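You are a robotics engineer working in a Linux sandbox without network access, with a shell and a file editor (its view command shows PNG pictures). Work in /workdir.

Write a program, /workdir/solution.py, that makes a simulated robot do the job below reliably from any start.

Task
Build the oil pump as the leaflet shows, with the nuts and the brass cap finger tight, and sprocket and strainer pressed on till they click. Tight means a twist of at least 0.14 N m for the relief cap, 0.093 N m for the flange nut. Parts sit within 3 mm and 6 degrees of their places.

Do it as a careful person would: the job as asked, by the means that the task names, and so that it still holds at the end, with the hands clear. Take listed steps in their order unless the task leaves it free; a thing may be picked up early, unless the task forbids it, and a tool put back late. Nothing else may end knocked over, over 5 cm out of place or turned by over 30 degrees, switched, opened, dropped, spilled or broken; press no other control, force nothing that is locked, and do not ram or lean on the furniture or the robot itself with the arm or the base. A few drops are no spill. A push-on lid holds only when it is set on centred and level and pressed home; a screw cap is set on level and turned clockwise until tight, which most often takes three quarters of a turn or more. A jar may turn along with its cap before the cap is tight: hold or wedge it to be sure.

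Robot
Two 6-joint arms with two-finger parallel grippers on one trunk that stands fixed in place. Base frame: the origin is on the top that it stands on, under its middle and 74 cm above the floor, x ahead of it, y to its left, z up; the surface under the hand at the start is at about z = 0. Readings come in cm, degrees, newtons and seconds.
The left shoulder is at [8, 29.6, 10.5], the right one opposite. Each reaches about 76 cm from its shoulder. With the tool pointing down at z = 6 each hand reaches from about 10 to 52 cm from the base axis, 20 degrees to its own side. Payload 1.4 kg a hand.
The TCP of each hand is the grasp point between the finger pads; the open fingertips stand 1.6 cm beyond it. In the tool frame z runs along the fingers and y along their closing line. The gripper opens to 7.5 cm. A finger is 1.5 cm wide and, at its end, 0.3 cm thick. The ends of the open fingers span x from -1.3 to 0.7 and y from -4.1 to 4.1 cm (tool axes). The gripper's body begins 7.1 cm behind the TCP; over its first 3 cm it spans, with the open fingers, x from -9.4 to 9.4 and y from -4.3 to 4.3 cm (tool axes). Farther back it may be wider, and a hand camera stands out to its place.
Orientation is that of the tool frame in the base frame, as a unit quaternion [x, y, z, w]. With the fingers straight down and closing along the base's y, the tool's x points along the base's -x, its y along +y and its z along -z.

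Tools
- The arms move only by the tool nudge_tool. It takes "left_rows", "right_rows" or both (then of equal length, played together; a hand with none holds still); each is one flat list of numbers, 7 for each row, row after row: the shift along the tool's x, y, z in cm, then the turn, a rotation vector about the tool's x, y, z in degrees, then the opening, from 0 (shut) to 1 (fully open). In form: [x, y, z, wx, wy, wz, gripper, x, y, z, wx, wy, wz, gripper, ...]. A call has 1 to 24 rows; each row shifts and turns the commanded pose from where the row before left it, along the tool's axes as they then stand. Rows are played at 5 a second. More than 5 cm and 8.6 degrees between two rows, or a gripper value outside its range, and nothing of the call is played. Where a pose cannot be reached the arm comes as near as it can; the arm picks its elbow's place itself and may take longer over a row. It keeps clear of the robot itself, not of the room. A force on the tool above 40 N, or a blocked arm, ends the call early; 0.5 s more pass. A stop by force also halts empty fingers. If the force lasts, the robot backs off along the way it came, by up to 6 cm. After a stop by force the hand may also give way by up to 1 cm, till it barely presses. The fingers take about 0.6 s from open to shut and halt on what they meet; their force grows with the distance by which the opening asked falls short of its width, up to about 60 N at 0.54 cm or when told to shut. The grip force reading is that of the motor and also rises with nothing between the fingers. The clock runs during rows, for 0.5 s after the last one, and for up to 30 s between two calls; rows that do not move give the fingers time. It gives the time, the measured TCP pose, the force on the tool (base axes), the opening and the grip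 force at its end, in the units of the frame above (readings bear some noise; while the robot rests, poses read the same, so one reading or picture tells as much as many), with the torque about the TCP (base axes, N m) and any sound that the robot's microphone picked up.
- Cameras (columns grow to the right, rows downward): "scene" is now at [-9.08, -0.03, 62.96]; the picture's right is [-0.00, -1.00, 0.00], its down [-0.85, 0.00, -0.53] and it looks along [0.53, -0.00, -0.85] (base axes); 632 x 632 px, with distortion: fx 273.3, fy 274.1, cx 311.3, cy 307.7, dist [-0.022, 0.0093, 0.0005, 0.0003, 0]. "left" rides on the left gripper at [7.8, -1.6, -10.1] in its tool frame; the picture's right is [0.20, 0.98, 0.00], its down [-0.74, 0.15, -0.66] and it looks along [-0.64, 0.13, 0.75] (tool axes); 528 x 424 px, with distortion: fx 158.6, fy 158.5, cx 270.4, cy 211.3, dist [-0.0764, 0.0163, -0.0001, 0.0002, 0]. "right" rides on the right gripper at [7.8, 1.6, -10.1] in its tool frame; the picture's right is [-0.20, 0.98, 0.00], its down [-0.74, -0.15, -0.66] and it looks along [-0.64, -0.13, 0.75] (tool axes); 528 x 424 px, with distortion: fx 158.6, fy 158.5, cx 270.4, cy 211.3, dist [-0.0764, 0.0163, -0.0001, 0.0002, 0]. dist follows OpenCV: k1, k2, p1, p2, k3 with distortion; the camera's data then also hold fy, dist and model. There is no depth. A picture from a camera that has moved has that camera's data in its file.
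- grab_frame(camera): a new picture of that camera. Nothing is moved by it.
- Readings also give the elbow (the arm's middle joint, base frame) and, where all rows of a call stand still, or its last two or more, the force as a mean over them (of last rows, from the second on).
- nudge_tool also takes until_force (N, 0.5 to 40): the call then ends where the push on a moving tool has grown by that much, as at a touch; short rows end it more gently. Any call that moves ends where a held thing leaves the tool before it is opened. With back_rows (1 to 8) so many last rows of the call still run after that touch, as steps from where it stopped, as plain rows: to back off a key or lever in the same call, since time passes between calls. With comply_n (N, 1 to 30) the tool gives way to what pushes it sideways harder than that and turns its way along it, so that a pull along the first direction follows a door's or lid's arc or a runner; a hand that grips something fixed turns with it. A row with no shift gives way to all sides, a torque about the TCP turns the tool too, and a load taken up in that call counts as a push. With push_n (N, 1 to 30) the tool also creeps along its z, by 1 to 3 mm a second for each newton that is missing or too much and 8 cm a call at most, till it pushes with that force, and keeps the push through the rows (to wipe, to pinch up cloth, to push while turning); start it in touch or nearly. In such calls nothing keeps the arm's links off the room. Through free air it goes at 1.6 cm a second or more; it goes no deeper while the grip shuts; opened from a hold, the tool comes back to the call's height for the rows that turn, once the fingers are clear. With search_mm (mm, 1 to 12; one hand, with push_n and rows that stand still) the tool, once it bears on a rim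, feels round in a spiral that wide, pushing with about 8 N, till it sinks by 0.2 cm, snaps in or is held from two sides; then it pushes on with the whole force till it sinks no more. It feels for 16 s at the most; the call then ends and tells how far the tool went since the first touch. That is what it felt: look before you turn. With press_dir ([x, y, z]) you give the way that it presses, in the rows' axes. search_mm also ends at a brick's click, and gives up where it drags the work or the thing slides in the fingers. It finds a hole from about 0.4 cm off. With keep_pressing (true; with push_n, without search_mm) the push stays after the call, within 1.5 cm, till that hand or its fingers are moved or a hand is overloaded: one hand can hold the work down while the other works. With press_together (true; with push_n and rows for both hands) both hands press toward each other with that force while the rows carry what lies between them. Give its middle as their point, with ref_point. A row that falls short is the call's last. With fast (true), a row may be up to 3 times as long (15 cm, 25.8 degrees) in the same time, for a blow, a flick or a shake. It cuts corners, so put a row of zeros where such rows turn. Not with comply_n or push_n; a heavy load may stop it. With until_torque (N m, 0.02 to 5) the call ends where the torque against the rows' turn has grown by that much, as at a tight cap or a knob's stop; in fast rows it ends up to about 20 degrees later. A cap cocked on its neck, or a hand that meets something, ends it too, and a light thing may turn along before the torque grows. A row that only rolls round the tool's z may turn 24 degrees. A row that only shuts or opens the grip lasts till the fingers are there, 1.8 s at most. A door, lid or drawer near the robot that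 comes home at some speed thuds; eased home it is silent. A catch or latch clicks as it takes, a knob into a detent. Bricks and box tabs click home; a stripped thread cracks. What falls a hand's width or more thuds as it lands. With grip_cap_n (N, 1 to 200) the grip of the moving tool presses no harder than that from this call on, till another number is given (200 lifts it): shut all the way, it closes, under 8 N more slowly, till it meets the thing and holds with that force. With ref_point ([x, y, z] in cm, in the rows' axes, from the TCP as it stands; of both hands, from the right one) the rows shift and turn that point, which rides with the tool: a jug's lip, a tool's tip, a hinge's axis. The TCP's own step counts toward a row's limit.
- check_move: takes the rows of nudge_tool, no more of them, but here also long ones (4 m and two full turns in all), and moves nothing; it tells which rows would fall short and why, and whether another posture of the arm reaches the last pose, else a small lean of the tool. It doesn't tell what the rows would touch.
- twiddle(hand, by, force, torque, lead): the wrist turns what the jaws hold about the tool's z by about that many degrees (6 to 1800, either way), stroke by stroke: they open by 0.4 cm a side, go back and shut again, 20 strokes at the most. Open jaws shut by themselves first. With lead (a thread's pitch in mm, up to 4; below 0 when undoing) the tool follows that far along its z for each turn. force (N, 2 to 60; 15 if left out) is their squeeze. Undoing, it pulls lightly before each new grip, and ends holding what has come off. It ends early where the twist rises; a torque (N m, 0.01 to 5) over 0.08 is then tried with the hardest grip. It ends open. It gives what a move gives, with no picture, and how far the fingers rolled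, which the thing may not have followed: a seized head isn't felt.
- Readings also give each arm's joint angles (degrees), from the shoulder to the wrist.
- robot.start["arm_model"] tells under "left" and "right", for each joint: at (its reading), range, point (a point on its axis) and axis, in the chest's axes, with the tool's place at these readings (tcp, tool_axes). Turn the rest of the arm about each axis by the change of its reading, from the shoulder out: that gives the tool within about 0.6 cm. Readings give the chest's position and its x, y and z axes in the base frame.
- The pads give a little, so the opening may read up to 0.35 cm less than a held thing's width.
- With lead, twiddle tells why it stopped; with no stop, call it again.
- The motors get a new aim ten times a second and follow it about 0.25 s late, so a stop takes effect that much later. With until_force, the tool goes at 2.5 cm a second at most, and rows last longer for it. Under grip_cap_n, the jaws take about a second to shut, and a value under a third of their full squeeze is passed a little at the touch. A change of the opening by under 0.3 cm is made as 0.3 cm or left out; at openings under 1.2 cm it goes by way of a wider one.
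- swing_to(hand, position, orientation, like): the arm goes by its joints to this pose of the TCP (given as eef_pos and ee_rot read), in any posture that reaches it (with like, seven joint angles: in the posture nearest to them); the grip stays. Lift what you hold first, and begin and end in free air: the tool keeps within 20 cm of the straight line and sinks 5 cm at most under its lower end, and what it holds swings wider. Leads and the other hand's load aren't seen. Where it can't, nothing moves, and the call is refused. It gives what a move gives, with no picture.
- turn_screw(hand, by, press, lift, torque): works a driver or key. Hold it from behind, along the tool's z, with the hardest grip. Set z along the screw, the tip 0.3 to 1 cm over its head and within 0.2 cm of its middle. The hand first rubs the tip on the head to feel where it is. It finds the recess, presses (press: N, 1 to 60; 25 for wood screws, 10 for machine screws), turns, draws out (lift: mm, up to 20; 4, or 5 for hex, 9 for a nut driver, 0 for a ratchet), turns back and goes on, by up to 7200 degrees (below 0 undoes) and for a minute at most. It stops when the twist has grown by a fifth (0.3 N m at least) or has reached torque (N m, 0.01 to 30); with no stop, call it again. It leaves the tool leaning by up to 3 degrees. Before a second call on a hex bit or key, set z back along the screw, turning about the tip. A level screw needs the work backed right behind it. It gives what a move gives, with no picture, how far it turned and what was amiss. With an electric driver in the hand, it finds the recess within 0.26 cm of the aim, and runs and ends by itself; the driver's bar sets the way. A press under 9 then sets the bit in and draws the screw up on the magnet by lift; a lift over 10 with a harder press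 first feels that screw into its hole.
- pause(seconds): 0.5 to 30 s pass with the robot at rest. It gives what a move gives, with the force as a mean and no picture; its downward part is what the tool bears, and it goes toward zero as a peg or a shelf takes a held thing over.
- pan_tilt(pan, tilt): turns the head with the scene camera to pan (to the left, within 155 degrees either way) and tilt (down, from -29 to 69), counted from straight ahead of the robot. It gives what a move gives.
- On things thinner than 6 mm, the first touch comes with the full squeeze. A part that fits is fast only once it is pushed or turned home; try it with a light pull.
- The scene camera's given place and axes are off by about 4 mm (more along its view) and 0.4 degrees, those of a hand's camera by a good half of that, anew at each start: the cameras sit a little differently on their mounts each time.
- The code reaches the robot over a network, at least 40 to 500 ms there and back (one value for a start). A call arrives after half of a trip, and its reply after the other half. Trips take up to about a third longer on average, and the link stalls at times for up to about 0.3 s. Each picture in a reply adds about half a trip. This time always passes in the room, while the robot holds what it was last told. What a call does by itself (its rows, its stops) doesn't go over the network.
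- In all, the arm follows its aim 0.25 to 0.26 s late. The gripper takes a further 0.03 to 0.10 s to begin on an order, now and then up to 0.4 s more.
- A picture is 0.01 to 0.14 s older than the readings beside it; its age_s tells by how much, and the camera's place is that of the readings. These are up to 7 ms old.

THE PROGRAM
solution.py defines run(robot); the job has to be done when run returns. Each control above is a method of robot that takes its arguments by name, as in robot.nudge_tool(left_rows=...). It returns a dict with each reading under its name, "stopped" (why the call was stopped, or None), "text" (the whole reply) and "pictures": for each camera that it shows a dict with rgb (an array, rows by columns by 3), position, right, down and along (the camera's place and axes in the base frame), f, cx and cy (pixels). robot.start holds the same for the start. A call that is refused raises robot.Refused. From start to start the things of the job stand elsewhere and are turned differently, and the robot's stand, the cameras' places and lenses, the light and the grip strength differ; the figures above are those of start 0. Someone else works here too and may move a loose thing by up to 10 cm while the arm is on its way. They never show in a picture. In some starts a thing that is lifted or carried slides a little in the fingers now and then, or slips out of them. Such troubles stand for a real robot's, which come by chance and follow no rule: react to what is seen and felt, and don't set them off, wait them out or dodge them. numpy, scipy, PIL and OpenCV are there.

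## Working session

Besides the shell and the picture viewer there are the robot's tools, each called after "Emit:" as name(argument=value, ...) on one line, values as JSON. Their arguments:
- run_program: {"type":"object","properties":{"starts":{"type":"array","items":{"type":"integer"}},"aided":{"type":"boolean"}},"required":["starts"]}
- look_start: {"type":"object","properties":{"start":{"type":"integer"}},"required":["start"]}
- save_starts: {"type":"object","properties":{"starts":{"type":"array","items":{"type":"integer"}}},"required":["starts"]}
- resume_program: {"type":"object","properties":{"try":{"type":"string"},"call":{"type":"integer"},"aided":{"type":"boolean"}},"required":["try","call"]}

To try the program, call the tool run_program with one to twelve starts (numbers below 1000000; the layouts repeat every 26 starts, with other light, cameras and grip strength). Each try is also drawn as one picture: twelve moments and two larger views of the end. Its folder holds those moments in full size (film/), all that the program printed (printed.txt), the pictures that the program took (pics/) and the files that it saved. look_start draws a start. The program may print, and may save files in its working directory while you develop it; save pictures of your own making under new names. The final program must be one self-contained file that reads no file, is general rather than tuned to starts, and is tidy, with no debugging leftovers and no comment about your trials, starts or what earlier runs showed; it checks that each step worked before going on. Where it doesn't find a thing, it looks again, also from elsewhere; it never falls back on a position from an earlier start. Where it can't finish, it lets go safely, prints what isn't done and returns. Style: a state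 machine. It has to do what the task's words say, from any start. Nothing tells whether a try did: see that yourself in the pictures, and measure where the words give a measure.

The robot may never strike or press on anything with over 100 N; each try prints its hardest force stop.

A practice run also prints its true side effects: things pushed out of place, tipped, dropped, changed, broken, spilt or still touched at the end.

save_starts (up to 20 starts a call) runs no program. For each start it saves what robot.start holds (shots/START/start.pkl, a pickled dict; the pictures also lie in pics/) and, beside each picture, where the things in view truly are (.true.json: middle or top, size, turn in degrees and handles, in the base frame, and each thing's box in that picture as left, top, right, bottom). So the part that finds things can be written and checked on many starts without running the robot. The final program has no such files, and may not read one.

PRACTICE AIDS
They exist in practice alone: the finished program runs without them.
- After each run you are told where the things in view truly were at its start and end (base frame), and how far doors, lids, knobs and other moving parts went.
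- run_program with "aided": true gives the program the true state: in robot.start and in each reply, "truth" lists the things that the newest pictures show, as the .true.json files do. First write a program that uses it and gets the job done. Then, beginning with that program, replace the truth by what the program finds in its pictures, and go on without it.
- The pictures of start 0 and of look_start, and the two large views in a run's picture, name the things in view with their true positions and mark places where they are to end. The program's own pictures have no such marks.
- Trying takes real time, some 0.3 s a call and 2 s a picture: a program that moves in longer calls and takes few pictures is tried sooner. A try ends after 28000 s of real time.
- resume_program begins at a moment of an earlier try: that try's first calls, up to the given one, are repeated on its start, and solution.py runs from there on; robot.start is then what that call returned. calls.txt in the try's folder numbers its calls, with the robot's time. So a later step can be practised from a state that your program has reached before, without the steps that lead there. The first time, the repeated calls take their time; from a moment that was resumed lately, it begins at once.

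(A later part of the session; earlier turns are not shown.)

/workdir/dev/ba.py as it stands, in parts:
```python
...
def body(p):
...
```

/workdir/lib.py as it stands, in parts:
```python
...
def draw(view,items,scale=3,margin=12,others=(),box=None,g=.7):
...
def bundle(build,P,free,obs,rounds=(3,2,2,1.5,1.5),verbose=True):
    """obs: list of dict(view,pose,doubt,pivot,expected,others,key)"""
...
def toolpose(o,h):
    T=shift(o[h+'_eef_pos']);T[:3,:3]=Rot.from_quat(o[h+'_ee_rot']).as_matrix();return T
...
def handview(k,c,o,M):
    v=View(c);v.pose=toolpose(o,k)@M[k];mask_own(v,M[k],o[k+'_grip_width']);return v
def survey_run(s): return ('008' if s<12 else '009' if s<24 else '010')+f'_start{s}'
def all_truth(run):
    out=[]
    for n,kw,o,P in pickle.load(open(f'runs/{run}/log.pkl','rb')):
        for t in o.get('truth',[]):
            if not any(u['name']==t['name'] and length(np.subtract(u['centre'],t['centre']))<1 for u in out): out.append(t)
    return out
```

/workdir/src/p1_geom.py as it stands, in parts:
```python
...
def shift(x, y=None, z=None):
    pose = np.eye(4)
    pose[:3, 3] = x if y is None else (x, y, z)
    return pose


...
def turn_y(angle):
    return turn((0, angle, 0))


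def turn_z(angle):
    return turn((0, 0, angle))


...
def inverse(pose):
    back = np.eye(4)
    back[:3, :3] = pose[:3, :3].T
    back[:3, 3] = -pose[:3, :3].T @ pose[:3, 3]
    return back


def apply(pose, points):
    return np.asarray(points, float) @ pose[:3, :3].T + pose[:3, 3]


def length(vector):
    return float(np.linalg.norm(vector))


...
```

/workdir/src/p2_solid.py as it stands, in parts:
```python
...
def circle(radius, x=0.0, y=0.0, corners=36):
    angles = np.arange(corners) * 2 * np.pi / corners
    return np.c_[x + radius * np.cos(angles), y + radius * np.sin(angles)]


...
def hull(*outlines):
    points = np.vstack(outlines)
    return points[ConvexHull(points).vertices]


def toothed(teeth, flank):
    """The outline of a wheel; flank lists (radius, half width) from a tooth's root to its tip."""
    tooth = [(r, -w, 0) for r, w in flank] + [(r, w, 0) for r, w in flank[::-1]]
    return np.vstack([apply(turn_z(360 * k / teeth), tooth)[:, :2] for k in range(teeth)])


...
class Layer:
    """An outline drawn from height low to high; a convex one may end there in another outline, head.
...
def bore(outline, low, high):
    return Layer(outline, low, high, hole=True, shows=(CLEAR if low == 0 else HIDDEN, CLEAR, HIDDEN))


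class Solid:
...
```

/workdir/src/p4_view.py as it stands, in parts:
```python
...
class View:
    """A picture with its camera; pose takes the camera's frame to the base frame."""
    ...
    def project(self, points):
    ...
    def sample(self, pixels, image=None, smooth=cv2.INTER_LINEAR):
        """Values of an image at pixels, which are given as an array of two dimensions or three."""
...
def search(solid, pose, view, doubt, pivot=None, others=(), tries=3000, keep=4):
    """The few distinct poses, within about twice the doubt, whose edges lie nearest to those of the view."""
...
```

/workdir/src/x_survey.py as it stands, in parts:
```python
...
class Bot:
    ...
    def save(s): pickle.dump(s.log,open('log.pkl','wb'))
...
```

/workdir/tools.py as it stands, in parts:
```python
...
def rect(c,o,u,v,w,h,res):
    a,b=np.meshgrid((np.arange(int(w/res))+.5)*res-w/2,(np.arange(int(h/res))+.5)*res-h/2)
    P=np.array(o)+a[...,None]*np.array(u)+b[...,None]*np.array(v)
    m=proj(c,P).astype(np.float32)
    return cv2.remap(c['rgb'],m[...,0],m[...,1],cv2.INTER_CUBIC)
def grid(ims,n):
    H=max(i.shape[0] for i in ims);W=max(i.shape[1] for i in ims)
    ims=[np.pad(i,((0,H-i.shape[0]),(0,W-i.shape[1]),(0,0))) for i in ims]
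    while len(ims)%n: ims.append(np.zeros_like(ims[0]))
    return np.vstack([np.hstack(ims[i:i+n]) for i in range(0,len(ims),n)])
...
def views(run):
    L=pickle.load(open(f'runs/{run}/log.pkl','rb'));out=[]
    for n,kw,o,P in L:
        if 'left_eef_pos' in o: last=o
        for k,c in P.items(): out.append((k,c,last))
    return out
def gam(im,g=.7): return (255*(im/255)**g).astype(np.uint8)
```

View /workdir/tmp/a.png

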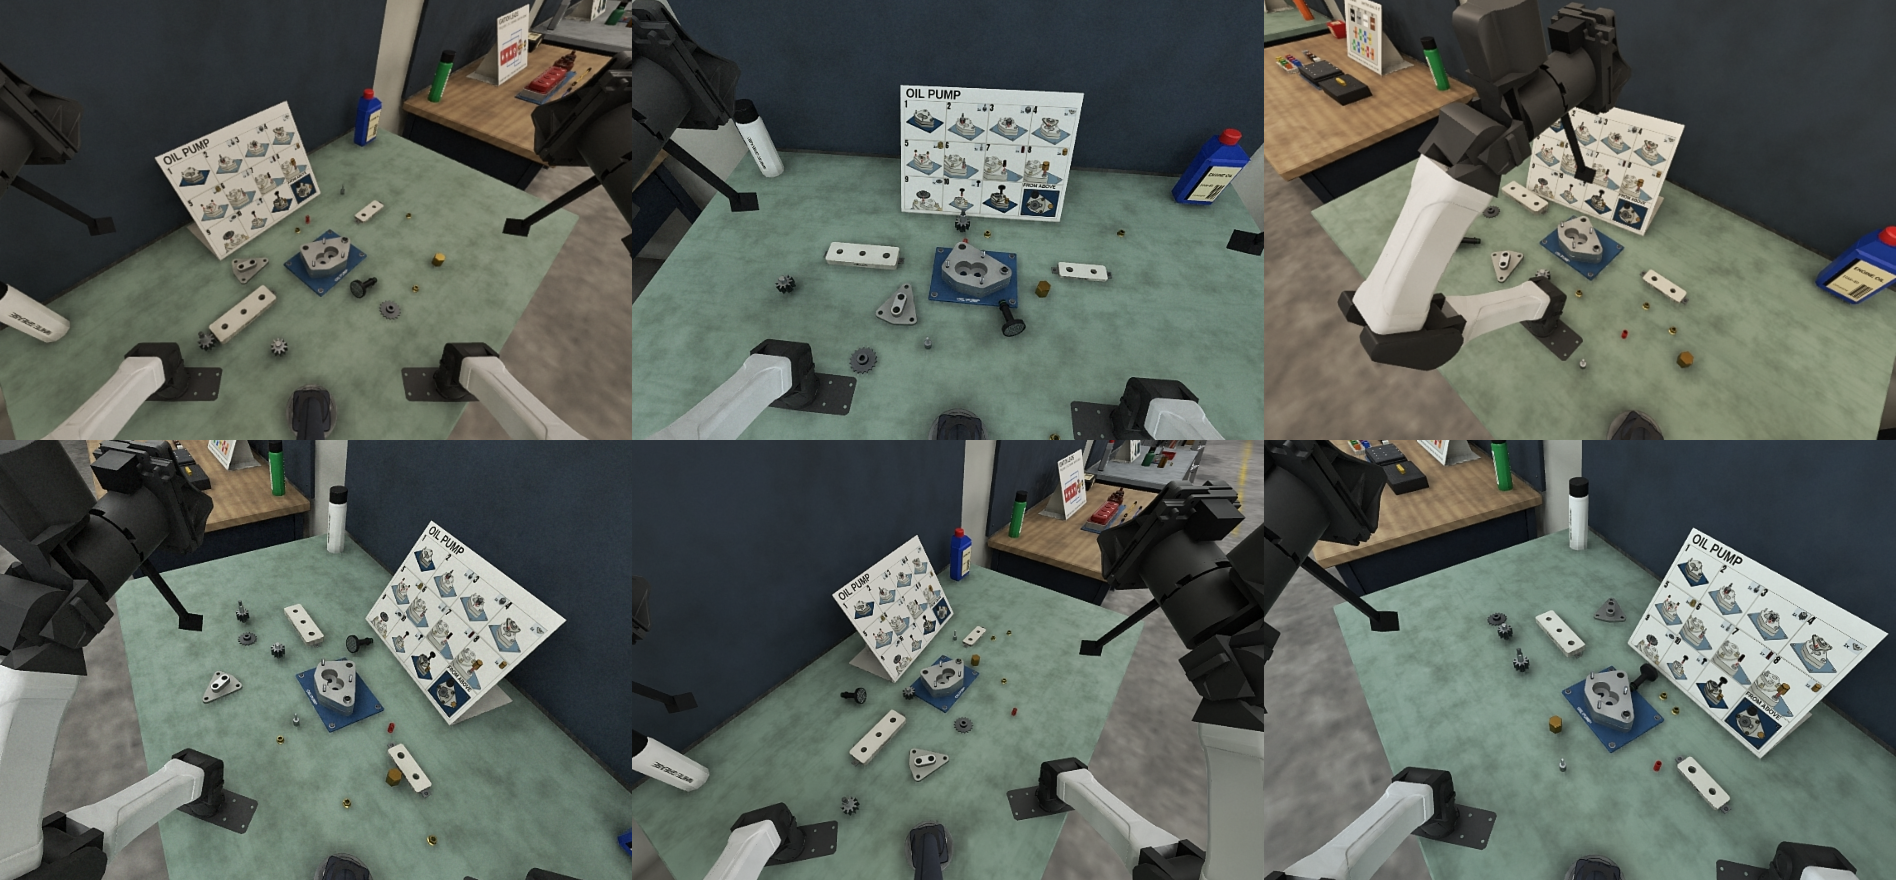

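```bash
cd /workdir && cat > dev/ba2.py <<'E'
import sys; sys.path.insert(0,'/workdir'); sys.path.insert(0,'/workdir/dev')
from lib import *
from ba import body
P,M,poses=pickle.load(open('tmp/ba.pkl','rb'))
P={k:round(v*.975,3) for k,v in P.items()};P.update(bro=.98,sr=.4,gx=1.6)
V=[v for v in views('006_start5')[3:] if v[0]!='scene'][:44]
print({k:v for k,v in V[0][1].items() if k!='rgb'}, V[0][2]['right_ee_rot'])
S=body(P);T0=shift(40.3,2.5,0)@turn_z(-88.4);obs=[]
for i,(k,c,o) in enumerate(V):
    v=handview(k,c,o,M);pv=shift(o[k+'_eef_pos']);db=[.8,.8,.8,3,3,3]
    T=poses[i].copy();T[:3,3]=v.eye+(T[:3,3]-v.eye)*.975
    obs.append(dict(view=v,pose=T,doubt=db,pivot=pv,expected=T0))
P=bundle(body,P,[k for k in P if k not in('pw',)],obs,(2,2,1.5,1.5));print(P)
S=body(P)
d=[length(o['view'].eye-apply(o['pose'],[2,0,5])) for o in obs];idx=np.argsort(d)[[0,2,5]]
save('tmp/a.png',grid([draw(obs[i]['view'],[(S,obs[i]['pose'])],640) for i in idx],3))
V=views('007_start5');print([(i,v[0]) for i,v in enumerate(V)])
save('tmp/b.png',grid([cv2.resize(gam(v[1]['rgb'][:280,100:440][::-1,::-1]),None,fx=2,fy=2,interpolation=cv2.INTER_CUBIC) for v in V[3:] if v[0]!='scene'][:6],3))
pickle.dump((P,M,[o['pose'] for o in obs]),open('tmp/ba2.pkl','wb'))
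E
time python3 dev/ba2.py
```

```text
{'position': array([ 27.41, -18.63,  20.82]), 'right': array([-0.9915,  0.0904,  0.094 ]), 'down': array([0.1271, 0.5101, 0.8506]), 'along': array([ 0.0288,  0.8553, -0.5172]), 'f': 158.6, 'cx': 270.4, 'cy': 211.3, 'fy': 158.5, 'dist': array([-0.0764,  0.0163, -0.0001,  0.0002,  0.    ]), 'model': 'radial', 'age_s': 0.098} [0.732, -0.662, -0.129, -0.096]
2 0.754 0.024 | 2 0.758 0.01 | 1.5 0.763 0.017 | 1.5 0.762 0.016 | 
{'pw': 19.5, 'pd': 14.855, 'px': 0.995, 'py': 1.28, 'ph': 0.754, 'top': 4.699, 'floor': 2.482, 'pr': 1.985, 'gx': 1.602, 'br': 0.738, 's0': -5.234, 's1x': 2.381, 's1y': 3.503, 'sr': 0.377, 'sh': 2.163, 'bx': 7.224, 'bro': 1.008, 'bri': 0.708, 'bh': 0.795, 'tx': -2.426, 'ty': 6.008, 'tr': 0.816, 'x0': -5.263, 'y0': -0.029, 'x1': 2.371, 'y1': -3.311, 'x2': 7.161, 'y2': 0.013, 'x3': -2.335, 'y3': 5.919, 'x4': -2.482, 'y4': -2.253, 'r0': 1.256, 'r1': 1.455, 'r2': 1.744, 'r3': 1.696, 'r4': 1.421, 'wx': 8.602, 'wy': 6.279, 'wr': 0.709}
[(0, 'scene'), (1, 'right'), (2, 'left'), (3, 'right'), (4, 'left'), (5, 'right'), (6, 'left'), (7, 'right'), (8, 'left'), (9, 'right'), (10, 'scene'), (11, 'right'), (12, 'right'), (13, 'left'), (14, 'left'), (15, 'left'), (16, 'left'), (17, 'left'), (18, 'right'), (19, 'left'), (20, 'left'), (21, 'right')]
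real	0m11.276s
user	0m16.990s
sys	0m0.407s
```

View /workdir/tmp/a.png

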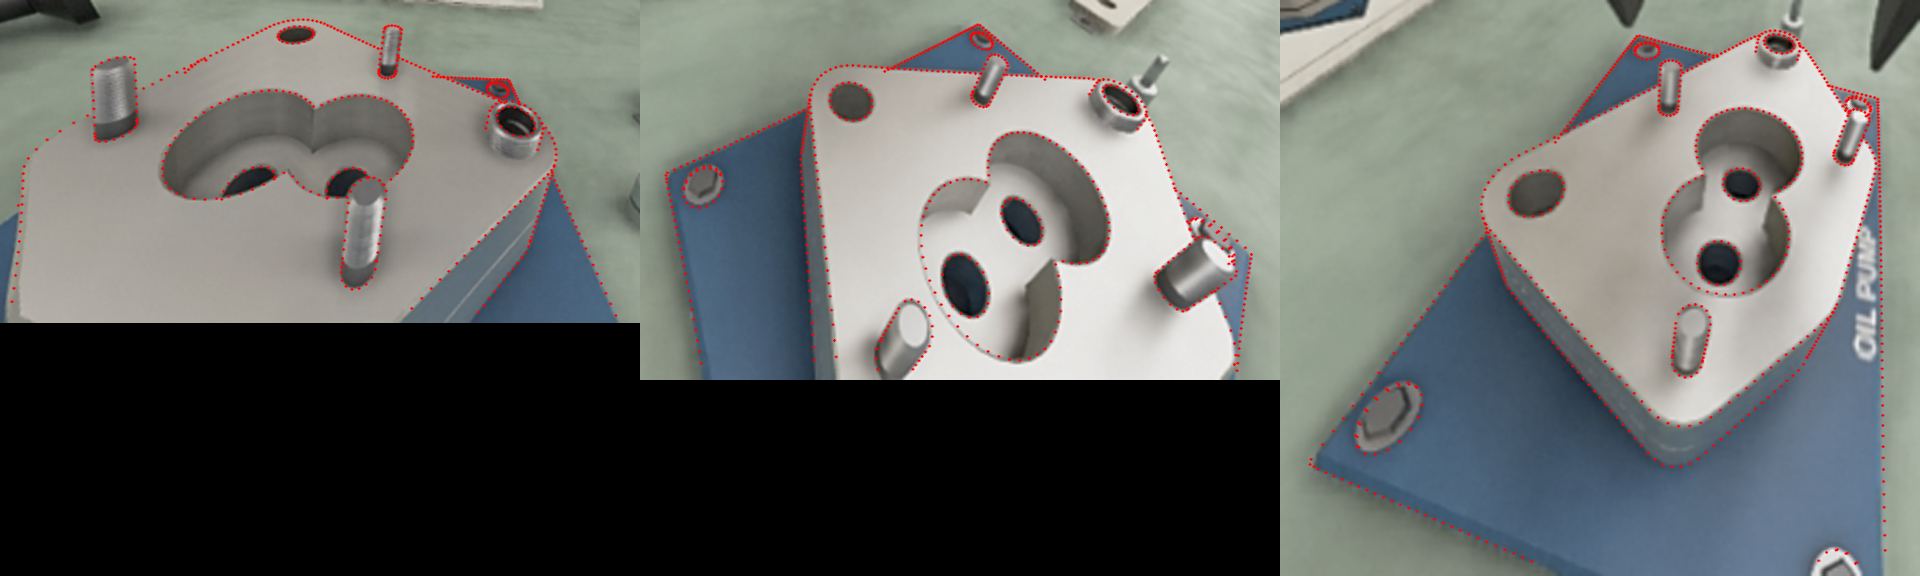

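```bash
cd /workdir && cat > dev/parts.py <<'E'
import sys; sys.path.insert(0,'/workdir'); sys.path.insert(0,'/workdir/dev')
from lib import *
def G(p): return type('G',(),p)
def gear(g): return Layer(toothed(10,[(g.r0,g.w0),(g.r1,g.w1),(g.r2,g.w2)]),g.z0,g.z1,shows=(FAINT,CLEAR,FAINT))
B={}
B['short']=(lambda p:(lambda g:Solid([Layer(circle(g.s),0,g.z0),gear(g),Layer(circle(g.s),g.z1,g.h,shows=(FAINT,FAINT,FAINT))]))(G(p)),dict(r0=1.15,w0=.2,r1=1.55,w1=.21,r2=1.9,w2=.06,z0=1.3,z1=3.4,s=.68,h=4.8),'r0 w0 w1 w2 z0 z1 s',[26,27,28],1)
B['long']=(lambda p:(lambda g:Solid([Layer(circle(g.s),0,g.z0),gear(g),Layer(circle(g.s),g.z1,g.z2,shows=(FAINT,FAINT,FAINT)),Layer(circle(g.t),g.z2,g.h,shows=(FAINT,FAINT,FAINT))]))(G(p)),dict(r0=1.15,w0=.2,r1=1.55,w1=.21,r2=1.9,w2=.06,z0=1.3,z1=3.4,z2=5.8,s=.68,t=.5,h=7.4),'r0 w0 w1 w2 z0 z1 s z2 t',[29,30,31],0)
B['piston']=(lambda p:(lambda g:Solid([Layer(circle(g.r),0,g.z),Layer(circle(g.s),g.z,g.h,shows=(FAINT,FAINT,FAINT))],.1))(G(p)),dict(r=.68,z=2.2,s=.3,h=4.2),'z s',[6,7],3)
B['nut']=(lambda p:(lambda g:Solid([Layer(circle(g.r),0,g.z,shows=(FAINT,FAINT,FAINT)),Layer(circle(g.s,corners=6),g.z,g.h,shows=(CLEAR,CLEAR,FAINT)),bore(circle(g.b),0,g.h)],.1))(G(p)),dict(r=.85,z=.2,s=.75,h=1.1,b=.42),'z s b',[8,9,10],5)
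B['cap']=(lambda p:(lambda g:Solid([Layer(circle(g.s,corners=6),0,g.h)],.15))(G(p)),dict(s=1.5,h=2.9),'h',[11,12,13],8)
B['spring']=(lambda p:(lambda g:Solid([Layer(circle(g.s),0,g.h,shows=(FAINT,FAINT,FAINT)),bore(circle(g.b),0,g.h)],.1))(G(p)),dict(s=.6,h=2.6,b=.42),'s b',[14,15,16],4)
B['sprocket']=(lambda p:(lambda g:Solid([Layer(toothed(20,[(g.r0,g.w0),(g.r2,g.w2)]),0,g.z,shows=(FAINT,CLEAR,HIDDEN)),Layer(circle(g.s),g.z,g.h),bore(circle(g.b),0,g.h)]))(G(p)),dict(r0=2.35,w0=.22,r2=2.7,w2=.04,z=.3,s=1.05,h=1.4,b=.53),'r0 w0 z s b',[32,33,34],9)
def cover(p):
    g=G(p);st=[(g.s0,0),(g.s1,g.s2),(g.s1,-g.s2)]
    return Solid([Layer(hull(*[circle(g.r,*s) for s in st],circle(g.r2,1.6),circle(g.r2,-1.6)),0,g.z),Layer(hull(circle(g.b,1.6),circle(g.b,-1.6)),g.z,g.h,shows=(FAINT,CLEAR,FAINT))]+[bore(circle(g.a,*s),0,g.z) for s in st]+[bore(circle(g.c,x),0,g.h) for x in (-1.6,1.6)],.2)
B['cover']=(cover,dict(s0=-5.23,s1=2.38,s2=3.5,r=1.1,r2=2.5,z=.8,b=1.15,h=2.2,a=.5,c=.74),'r r2 z b a c s0 s1 h',[17,18,19],2)
def strainer(p):
    g=G(p);F=(FAINT,)*3
    return Solid([Layer(circle(g.r),0,g.z0,shows=F),Layer(circle(g.c),g.z0,g.z1,shows=F),Layer(circle(g.r),g.z1,g.z2,shows=F),Layer(circle(g.r),g.z2,g.z3,circle(g.R),shows=F),Layer(circle(g.R),g.z3,g.h,shows=F)])
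B['strainer']=(strainer,dict(r=.78,z0=1.4,z1=1.7,c=1.05,z2=5.4,z3=6.5,R=2.4,h=7.4),'r z0 z1 c z2 z3',[25],10)
if __name__=='__main__':
    _,M,_=pickle.load(open('tmp/ba2.pkl','rb'))
    V=views('005_start5');tr=all_truth('005_start5');ims=[]
    for name,(build,P,free,idx,j) in B.items():
        S=build(P);t=tr[j];obs=[]
        T0=shift(t['centre'])@turn_z(t['yaw'])@shift(-(S.least+S.most)/2)
        for i in idx:
            k,c,o=V[i];v=handview(k,c,o,M);pv=shift(t['centre']);db=[.5,.5,.3,1.5,1.5,4]
            C=[T0]
            if name=='strainer': C=[shift(t['centre'])@turn_z(a)@turn_y(76)@shift(0,0,-3.7) for a in range(0,360,30)];db[5]=12
            f,T0=max(((fit(S,T,[v],db,pv,expected=T1),T1) for T1 in C for T in search(S,T1,v,db,pv)),key=lambda f:f[0].support)
            obs.append(dict(view=v,pose=f.pose,doubt=db,pivot=pv,expected=T0))
        P=bundle(build,P,free.split(),obs,(3,3,2,2,2,1.5,1.5),False);print(name,P,[round(o['support'],2) for o in obs])
        S=build(P);ims+=[draw(o['view'],[(S,o['pose'])],380,margin=6) for o in obs[-2:]]
    save('tmp/a.png',grid(ims,5))
E
time python3 dev/parts.py
```

```text
short {'r0': 1.221, 'w0': 0.221, 'r1': 1.55, 'w1': 0.19, 'r2': 1.9, 'w2': 0.067, 'z0': 1.25, 'z1': 3.307, 's': 0.575, 'h': 4.8} [0.81, 0.79, 0.72]

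long {'r0': 1.217, 'w0': 0.232, 'r1': 1.55, 'w1': 0.192, 'r2': 1.9, 'w2': 0.07, 'z0': 1.283, 'z1': 3.375, 'z2': 5.602, 's': 0.721, 't': 0.487, 'h': 7.4} [0.78, 0.79, 0.69]

piston {'r': 0.68, 'z': 2.145, 's': 0.292, 'h': 4.2} [0.56, 0.46]

nut {'r': 0.85, 'z': 0.333, 's': 0.741, 'h': 1.1, 'b': 0.425} [0.71, 0.72, 0.71]

cap {'s': 1.5, 'h': 2.749} [0.63, 0.64, 0.71]

spring {'s': 0.606, 'h': 2.6, 'b': 0.416} [0.77, 0.87, 0.82]

sprocket {'r0': 2.312, 'w0': 0.248, 'r2': 2.7, 'w2': 0.04, 'z': 0.32, 's': 1.0, 'h': 1.4, 'b': 0.55} [0.48, 0.47, 0.37]

cover {'s0': -5.204, 's1': 2.376, 's2': 3.5, 'r': 1.073, 'r2': 2.552, 'z': 0.816, 'b': 1.161, 'h': 2.183, 'a': 0.48, 'c': 0.756} [0.86, 0.82, 0.56]

strainer {'r': 0.838, 'z0': 1.395, 'z1': 1.654, 'c': 1.075, 'z2': 5.505, 'z3': 6.495, 'R': 2.4, 'h': 7.4} [0.75]
real	0m15.982s
user	0m15.395s
sys	0m0.923s
```

View /workdir/tmp/a.png

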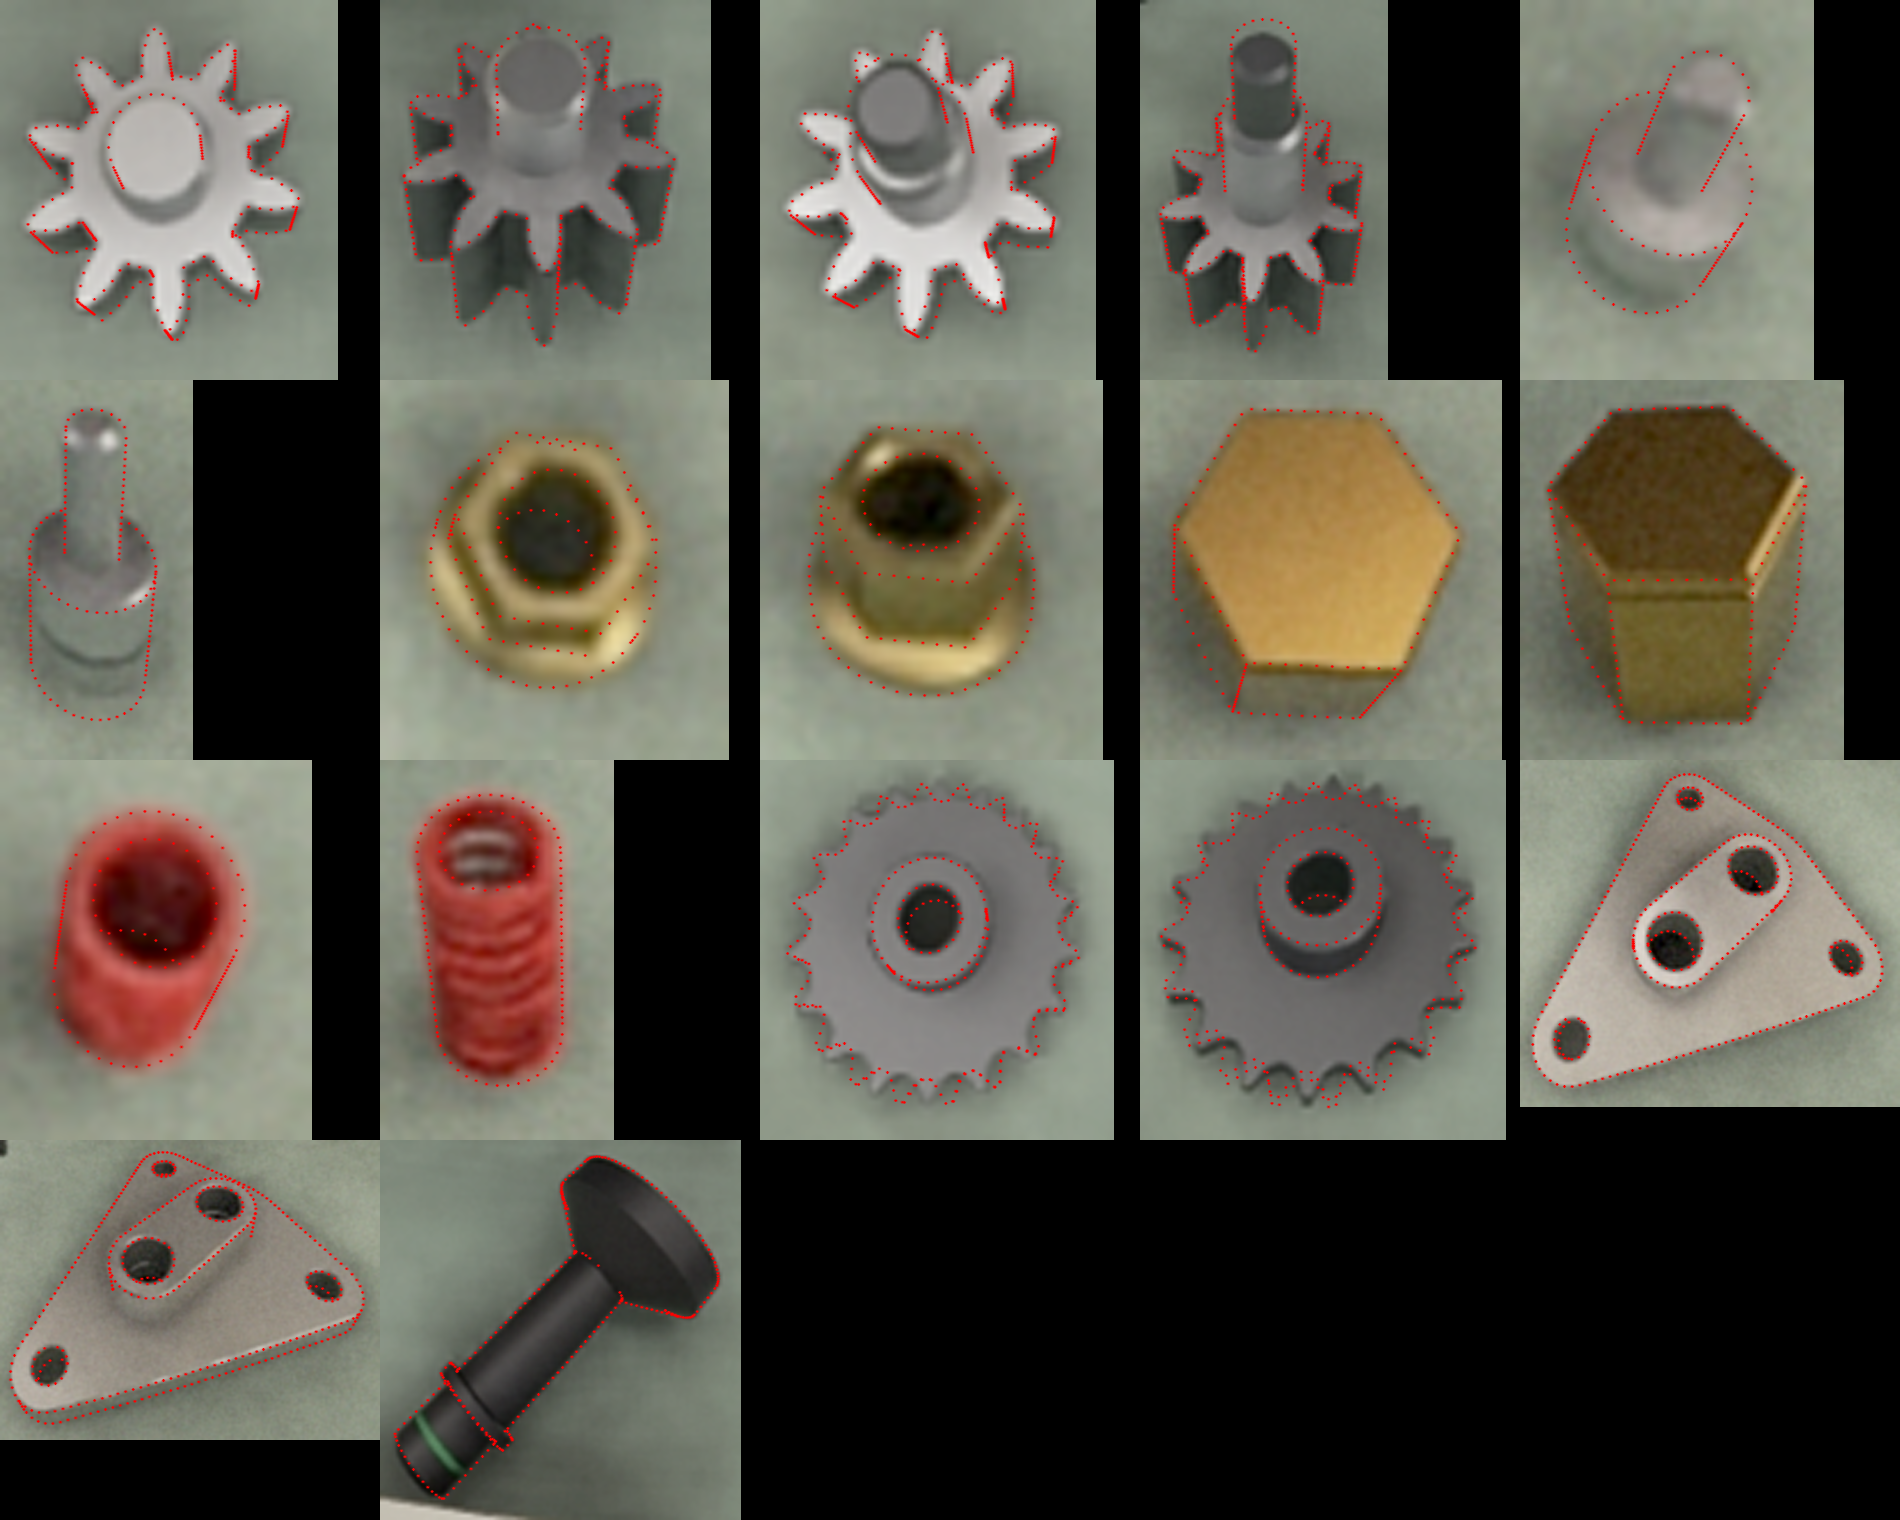

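```bash
cd /workdir && cat > /tmp/a.py <<'E'
import sys; sys.path.insert(0,'/workdir')
from lib import *
_,M,_=pickle.load(open('tmp/ba2.pkl','rb'))
V=views('007_start5');ims=[]
for i in (3,4,5,6,7,8):
    k,c,o=V[i];ot='left' if k=='right' else 'right';T=toolpose(o,ot);e=apply(inverse(T),c['position']);print(i,k,e.round(1),o[ot+'_grip_width'])
    u=T[:3,0] if abs(e[1])>abs(e[0]) else T[:3,1]
    im=gam(rect(c,apply(T,[0,0,-11]),u,T[:3,2],30,30,.05),.55).copy()
    for j in range(0,600,100): im[:,j]=(255,0,0); im[(j+20)%600,:]=(255,0,0)
    ims.append(im)
save('tmp/a.png',grid(ims,3))
E
python3 /tmp/a.py
```

```text
3 right [  0.9 -24.7 -14.6] 7.5
4 left [-5.   9.3  9.2] 7.5
5 right [  0.9 -24.6 -14.8] 1.5
6 left [-4.9  9.4  9.3] 7.5
7 right [  0.9 -24.6 -14.8] 0.0
8 left [-5.   9.4  9.4] 7.5
```

View /workdir/tmp/a.png

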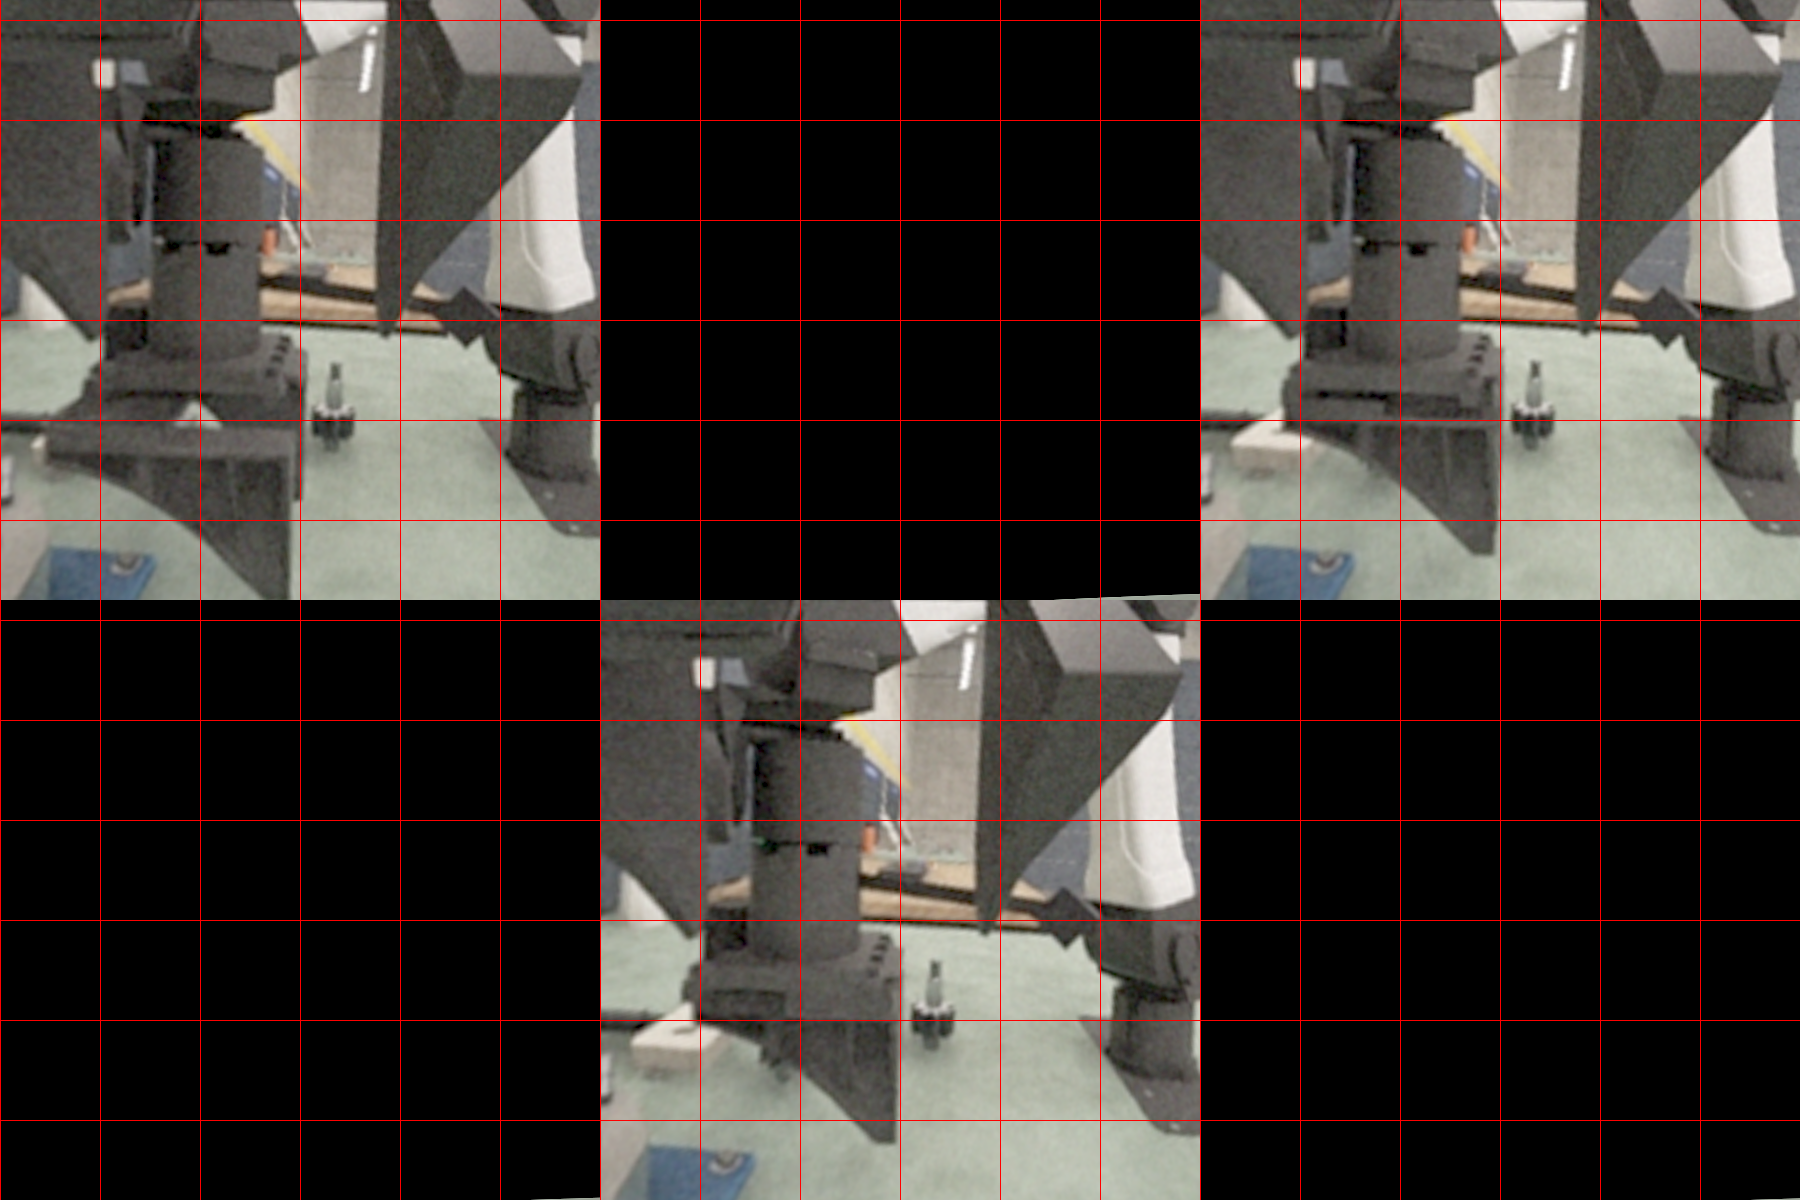

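```bash
cd /workdir && cat > /tmp/a.py <<'E'
import sys; sys.path.insert(0,'/workdir')
from lib import *
ims=[]
for s in (0,3,22,24):
    V=views(survey_run(s));v=View(V[10][1])
    L=np.log(v.image+6);F=np.stack([L[...,0]-L[...,1],L[...,2]-L[...,1],L[...,1]],-1)
    g=np.stack(np.meshgrid(np.arange(15,55,.5),np.arange(-30,30,.5),[0]),-1).reshape(-1,3)
    b=np.median(v.sample(v.project(g),F),0);print(s,b)
    D=F-b;gr=(D[...,0]+D[...,1])/2
    ims.append(np.hstack([v.rgb[120:400,80:500],np.repeat(np.clip(gr*1000+60,0,255)[120:400,80:500,None],3,2).astype(np.uint8)]))
save('tmp/a.png',cv2.resize(grid(ims,1),None,fx=1.8,fy=1.8,interpolation=cv2.INTER_CUBIC))
E
python3 /tmp/a.py
```

```text
0 [-0.07883725 -0.16577229  4.8493385 ]
3 [-0.17387855 -0.09825341  4.8740573 ]
22 [-0.15276542 -0.10742046  4.9180546 ]
24 [-0.1511365  -0.11155254  4.846196  ]
```

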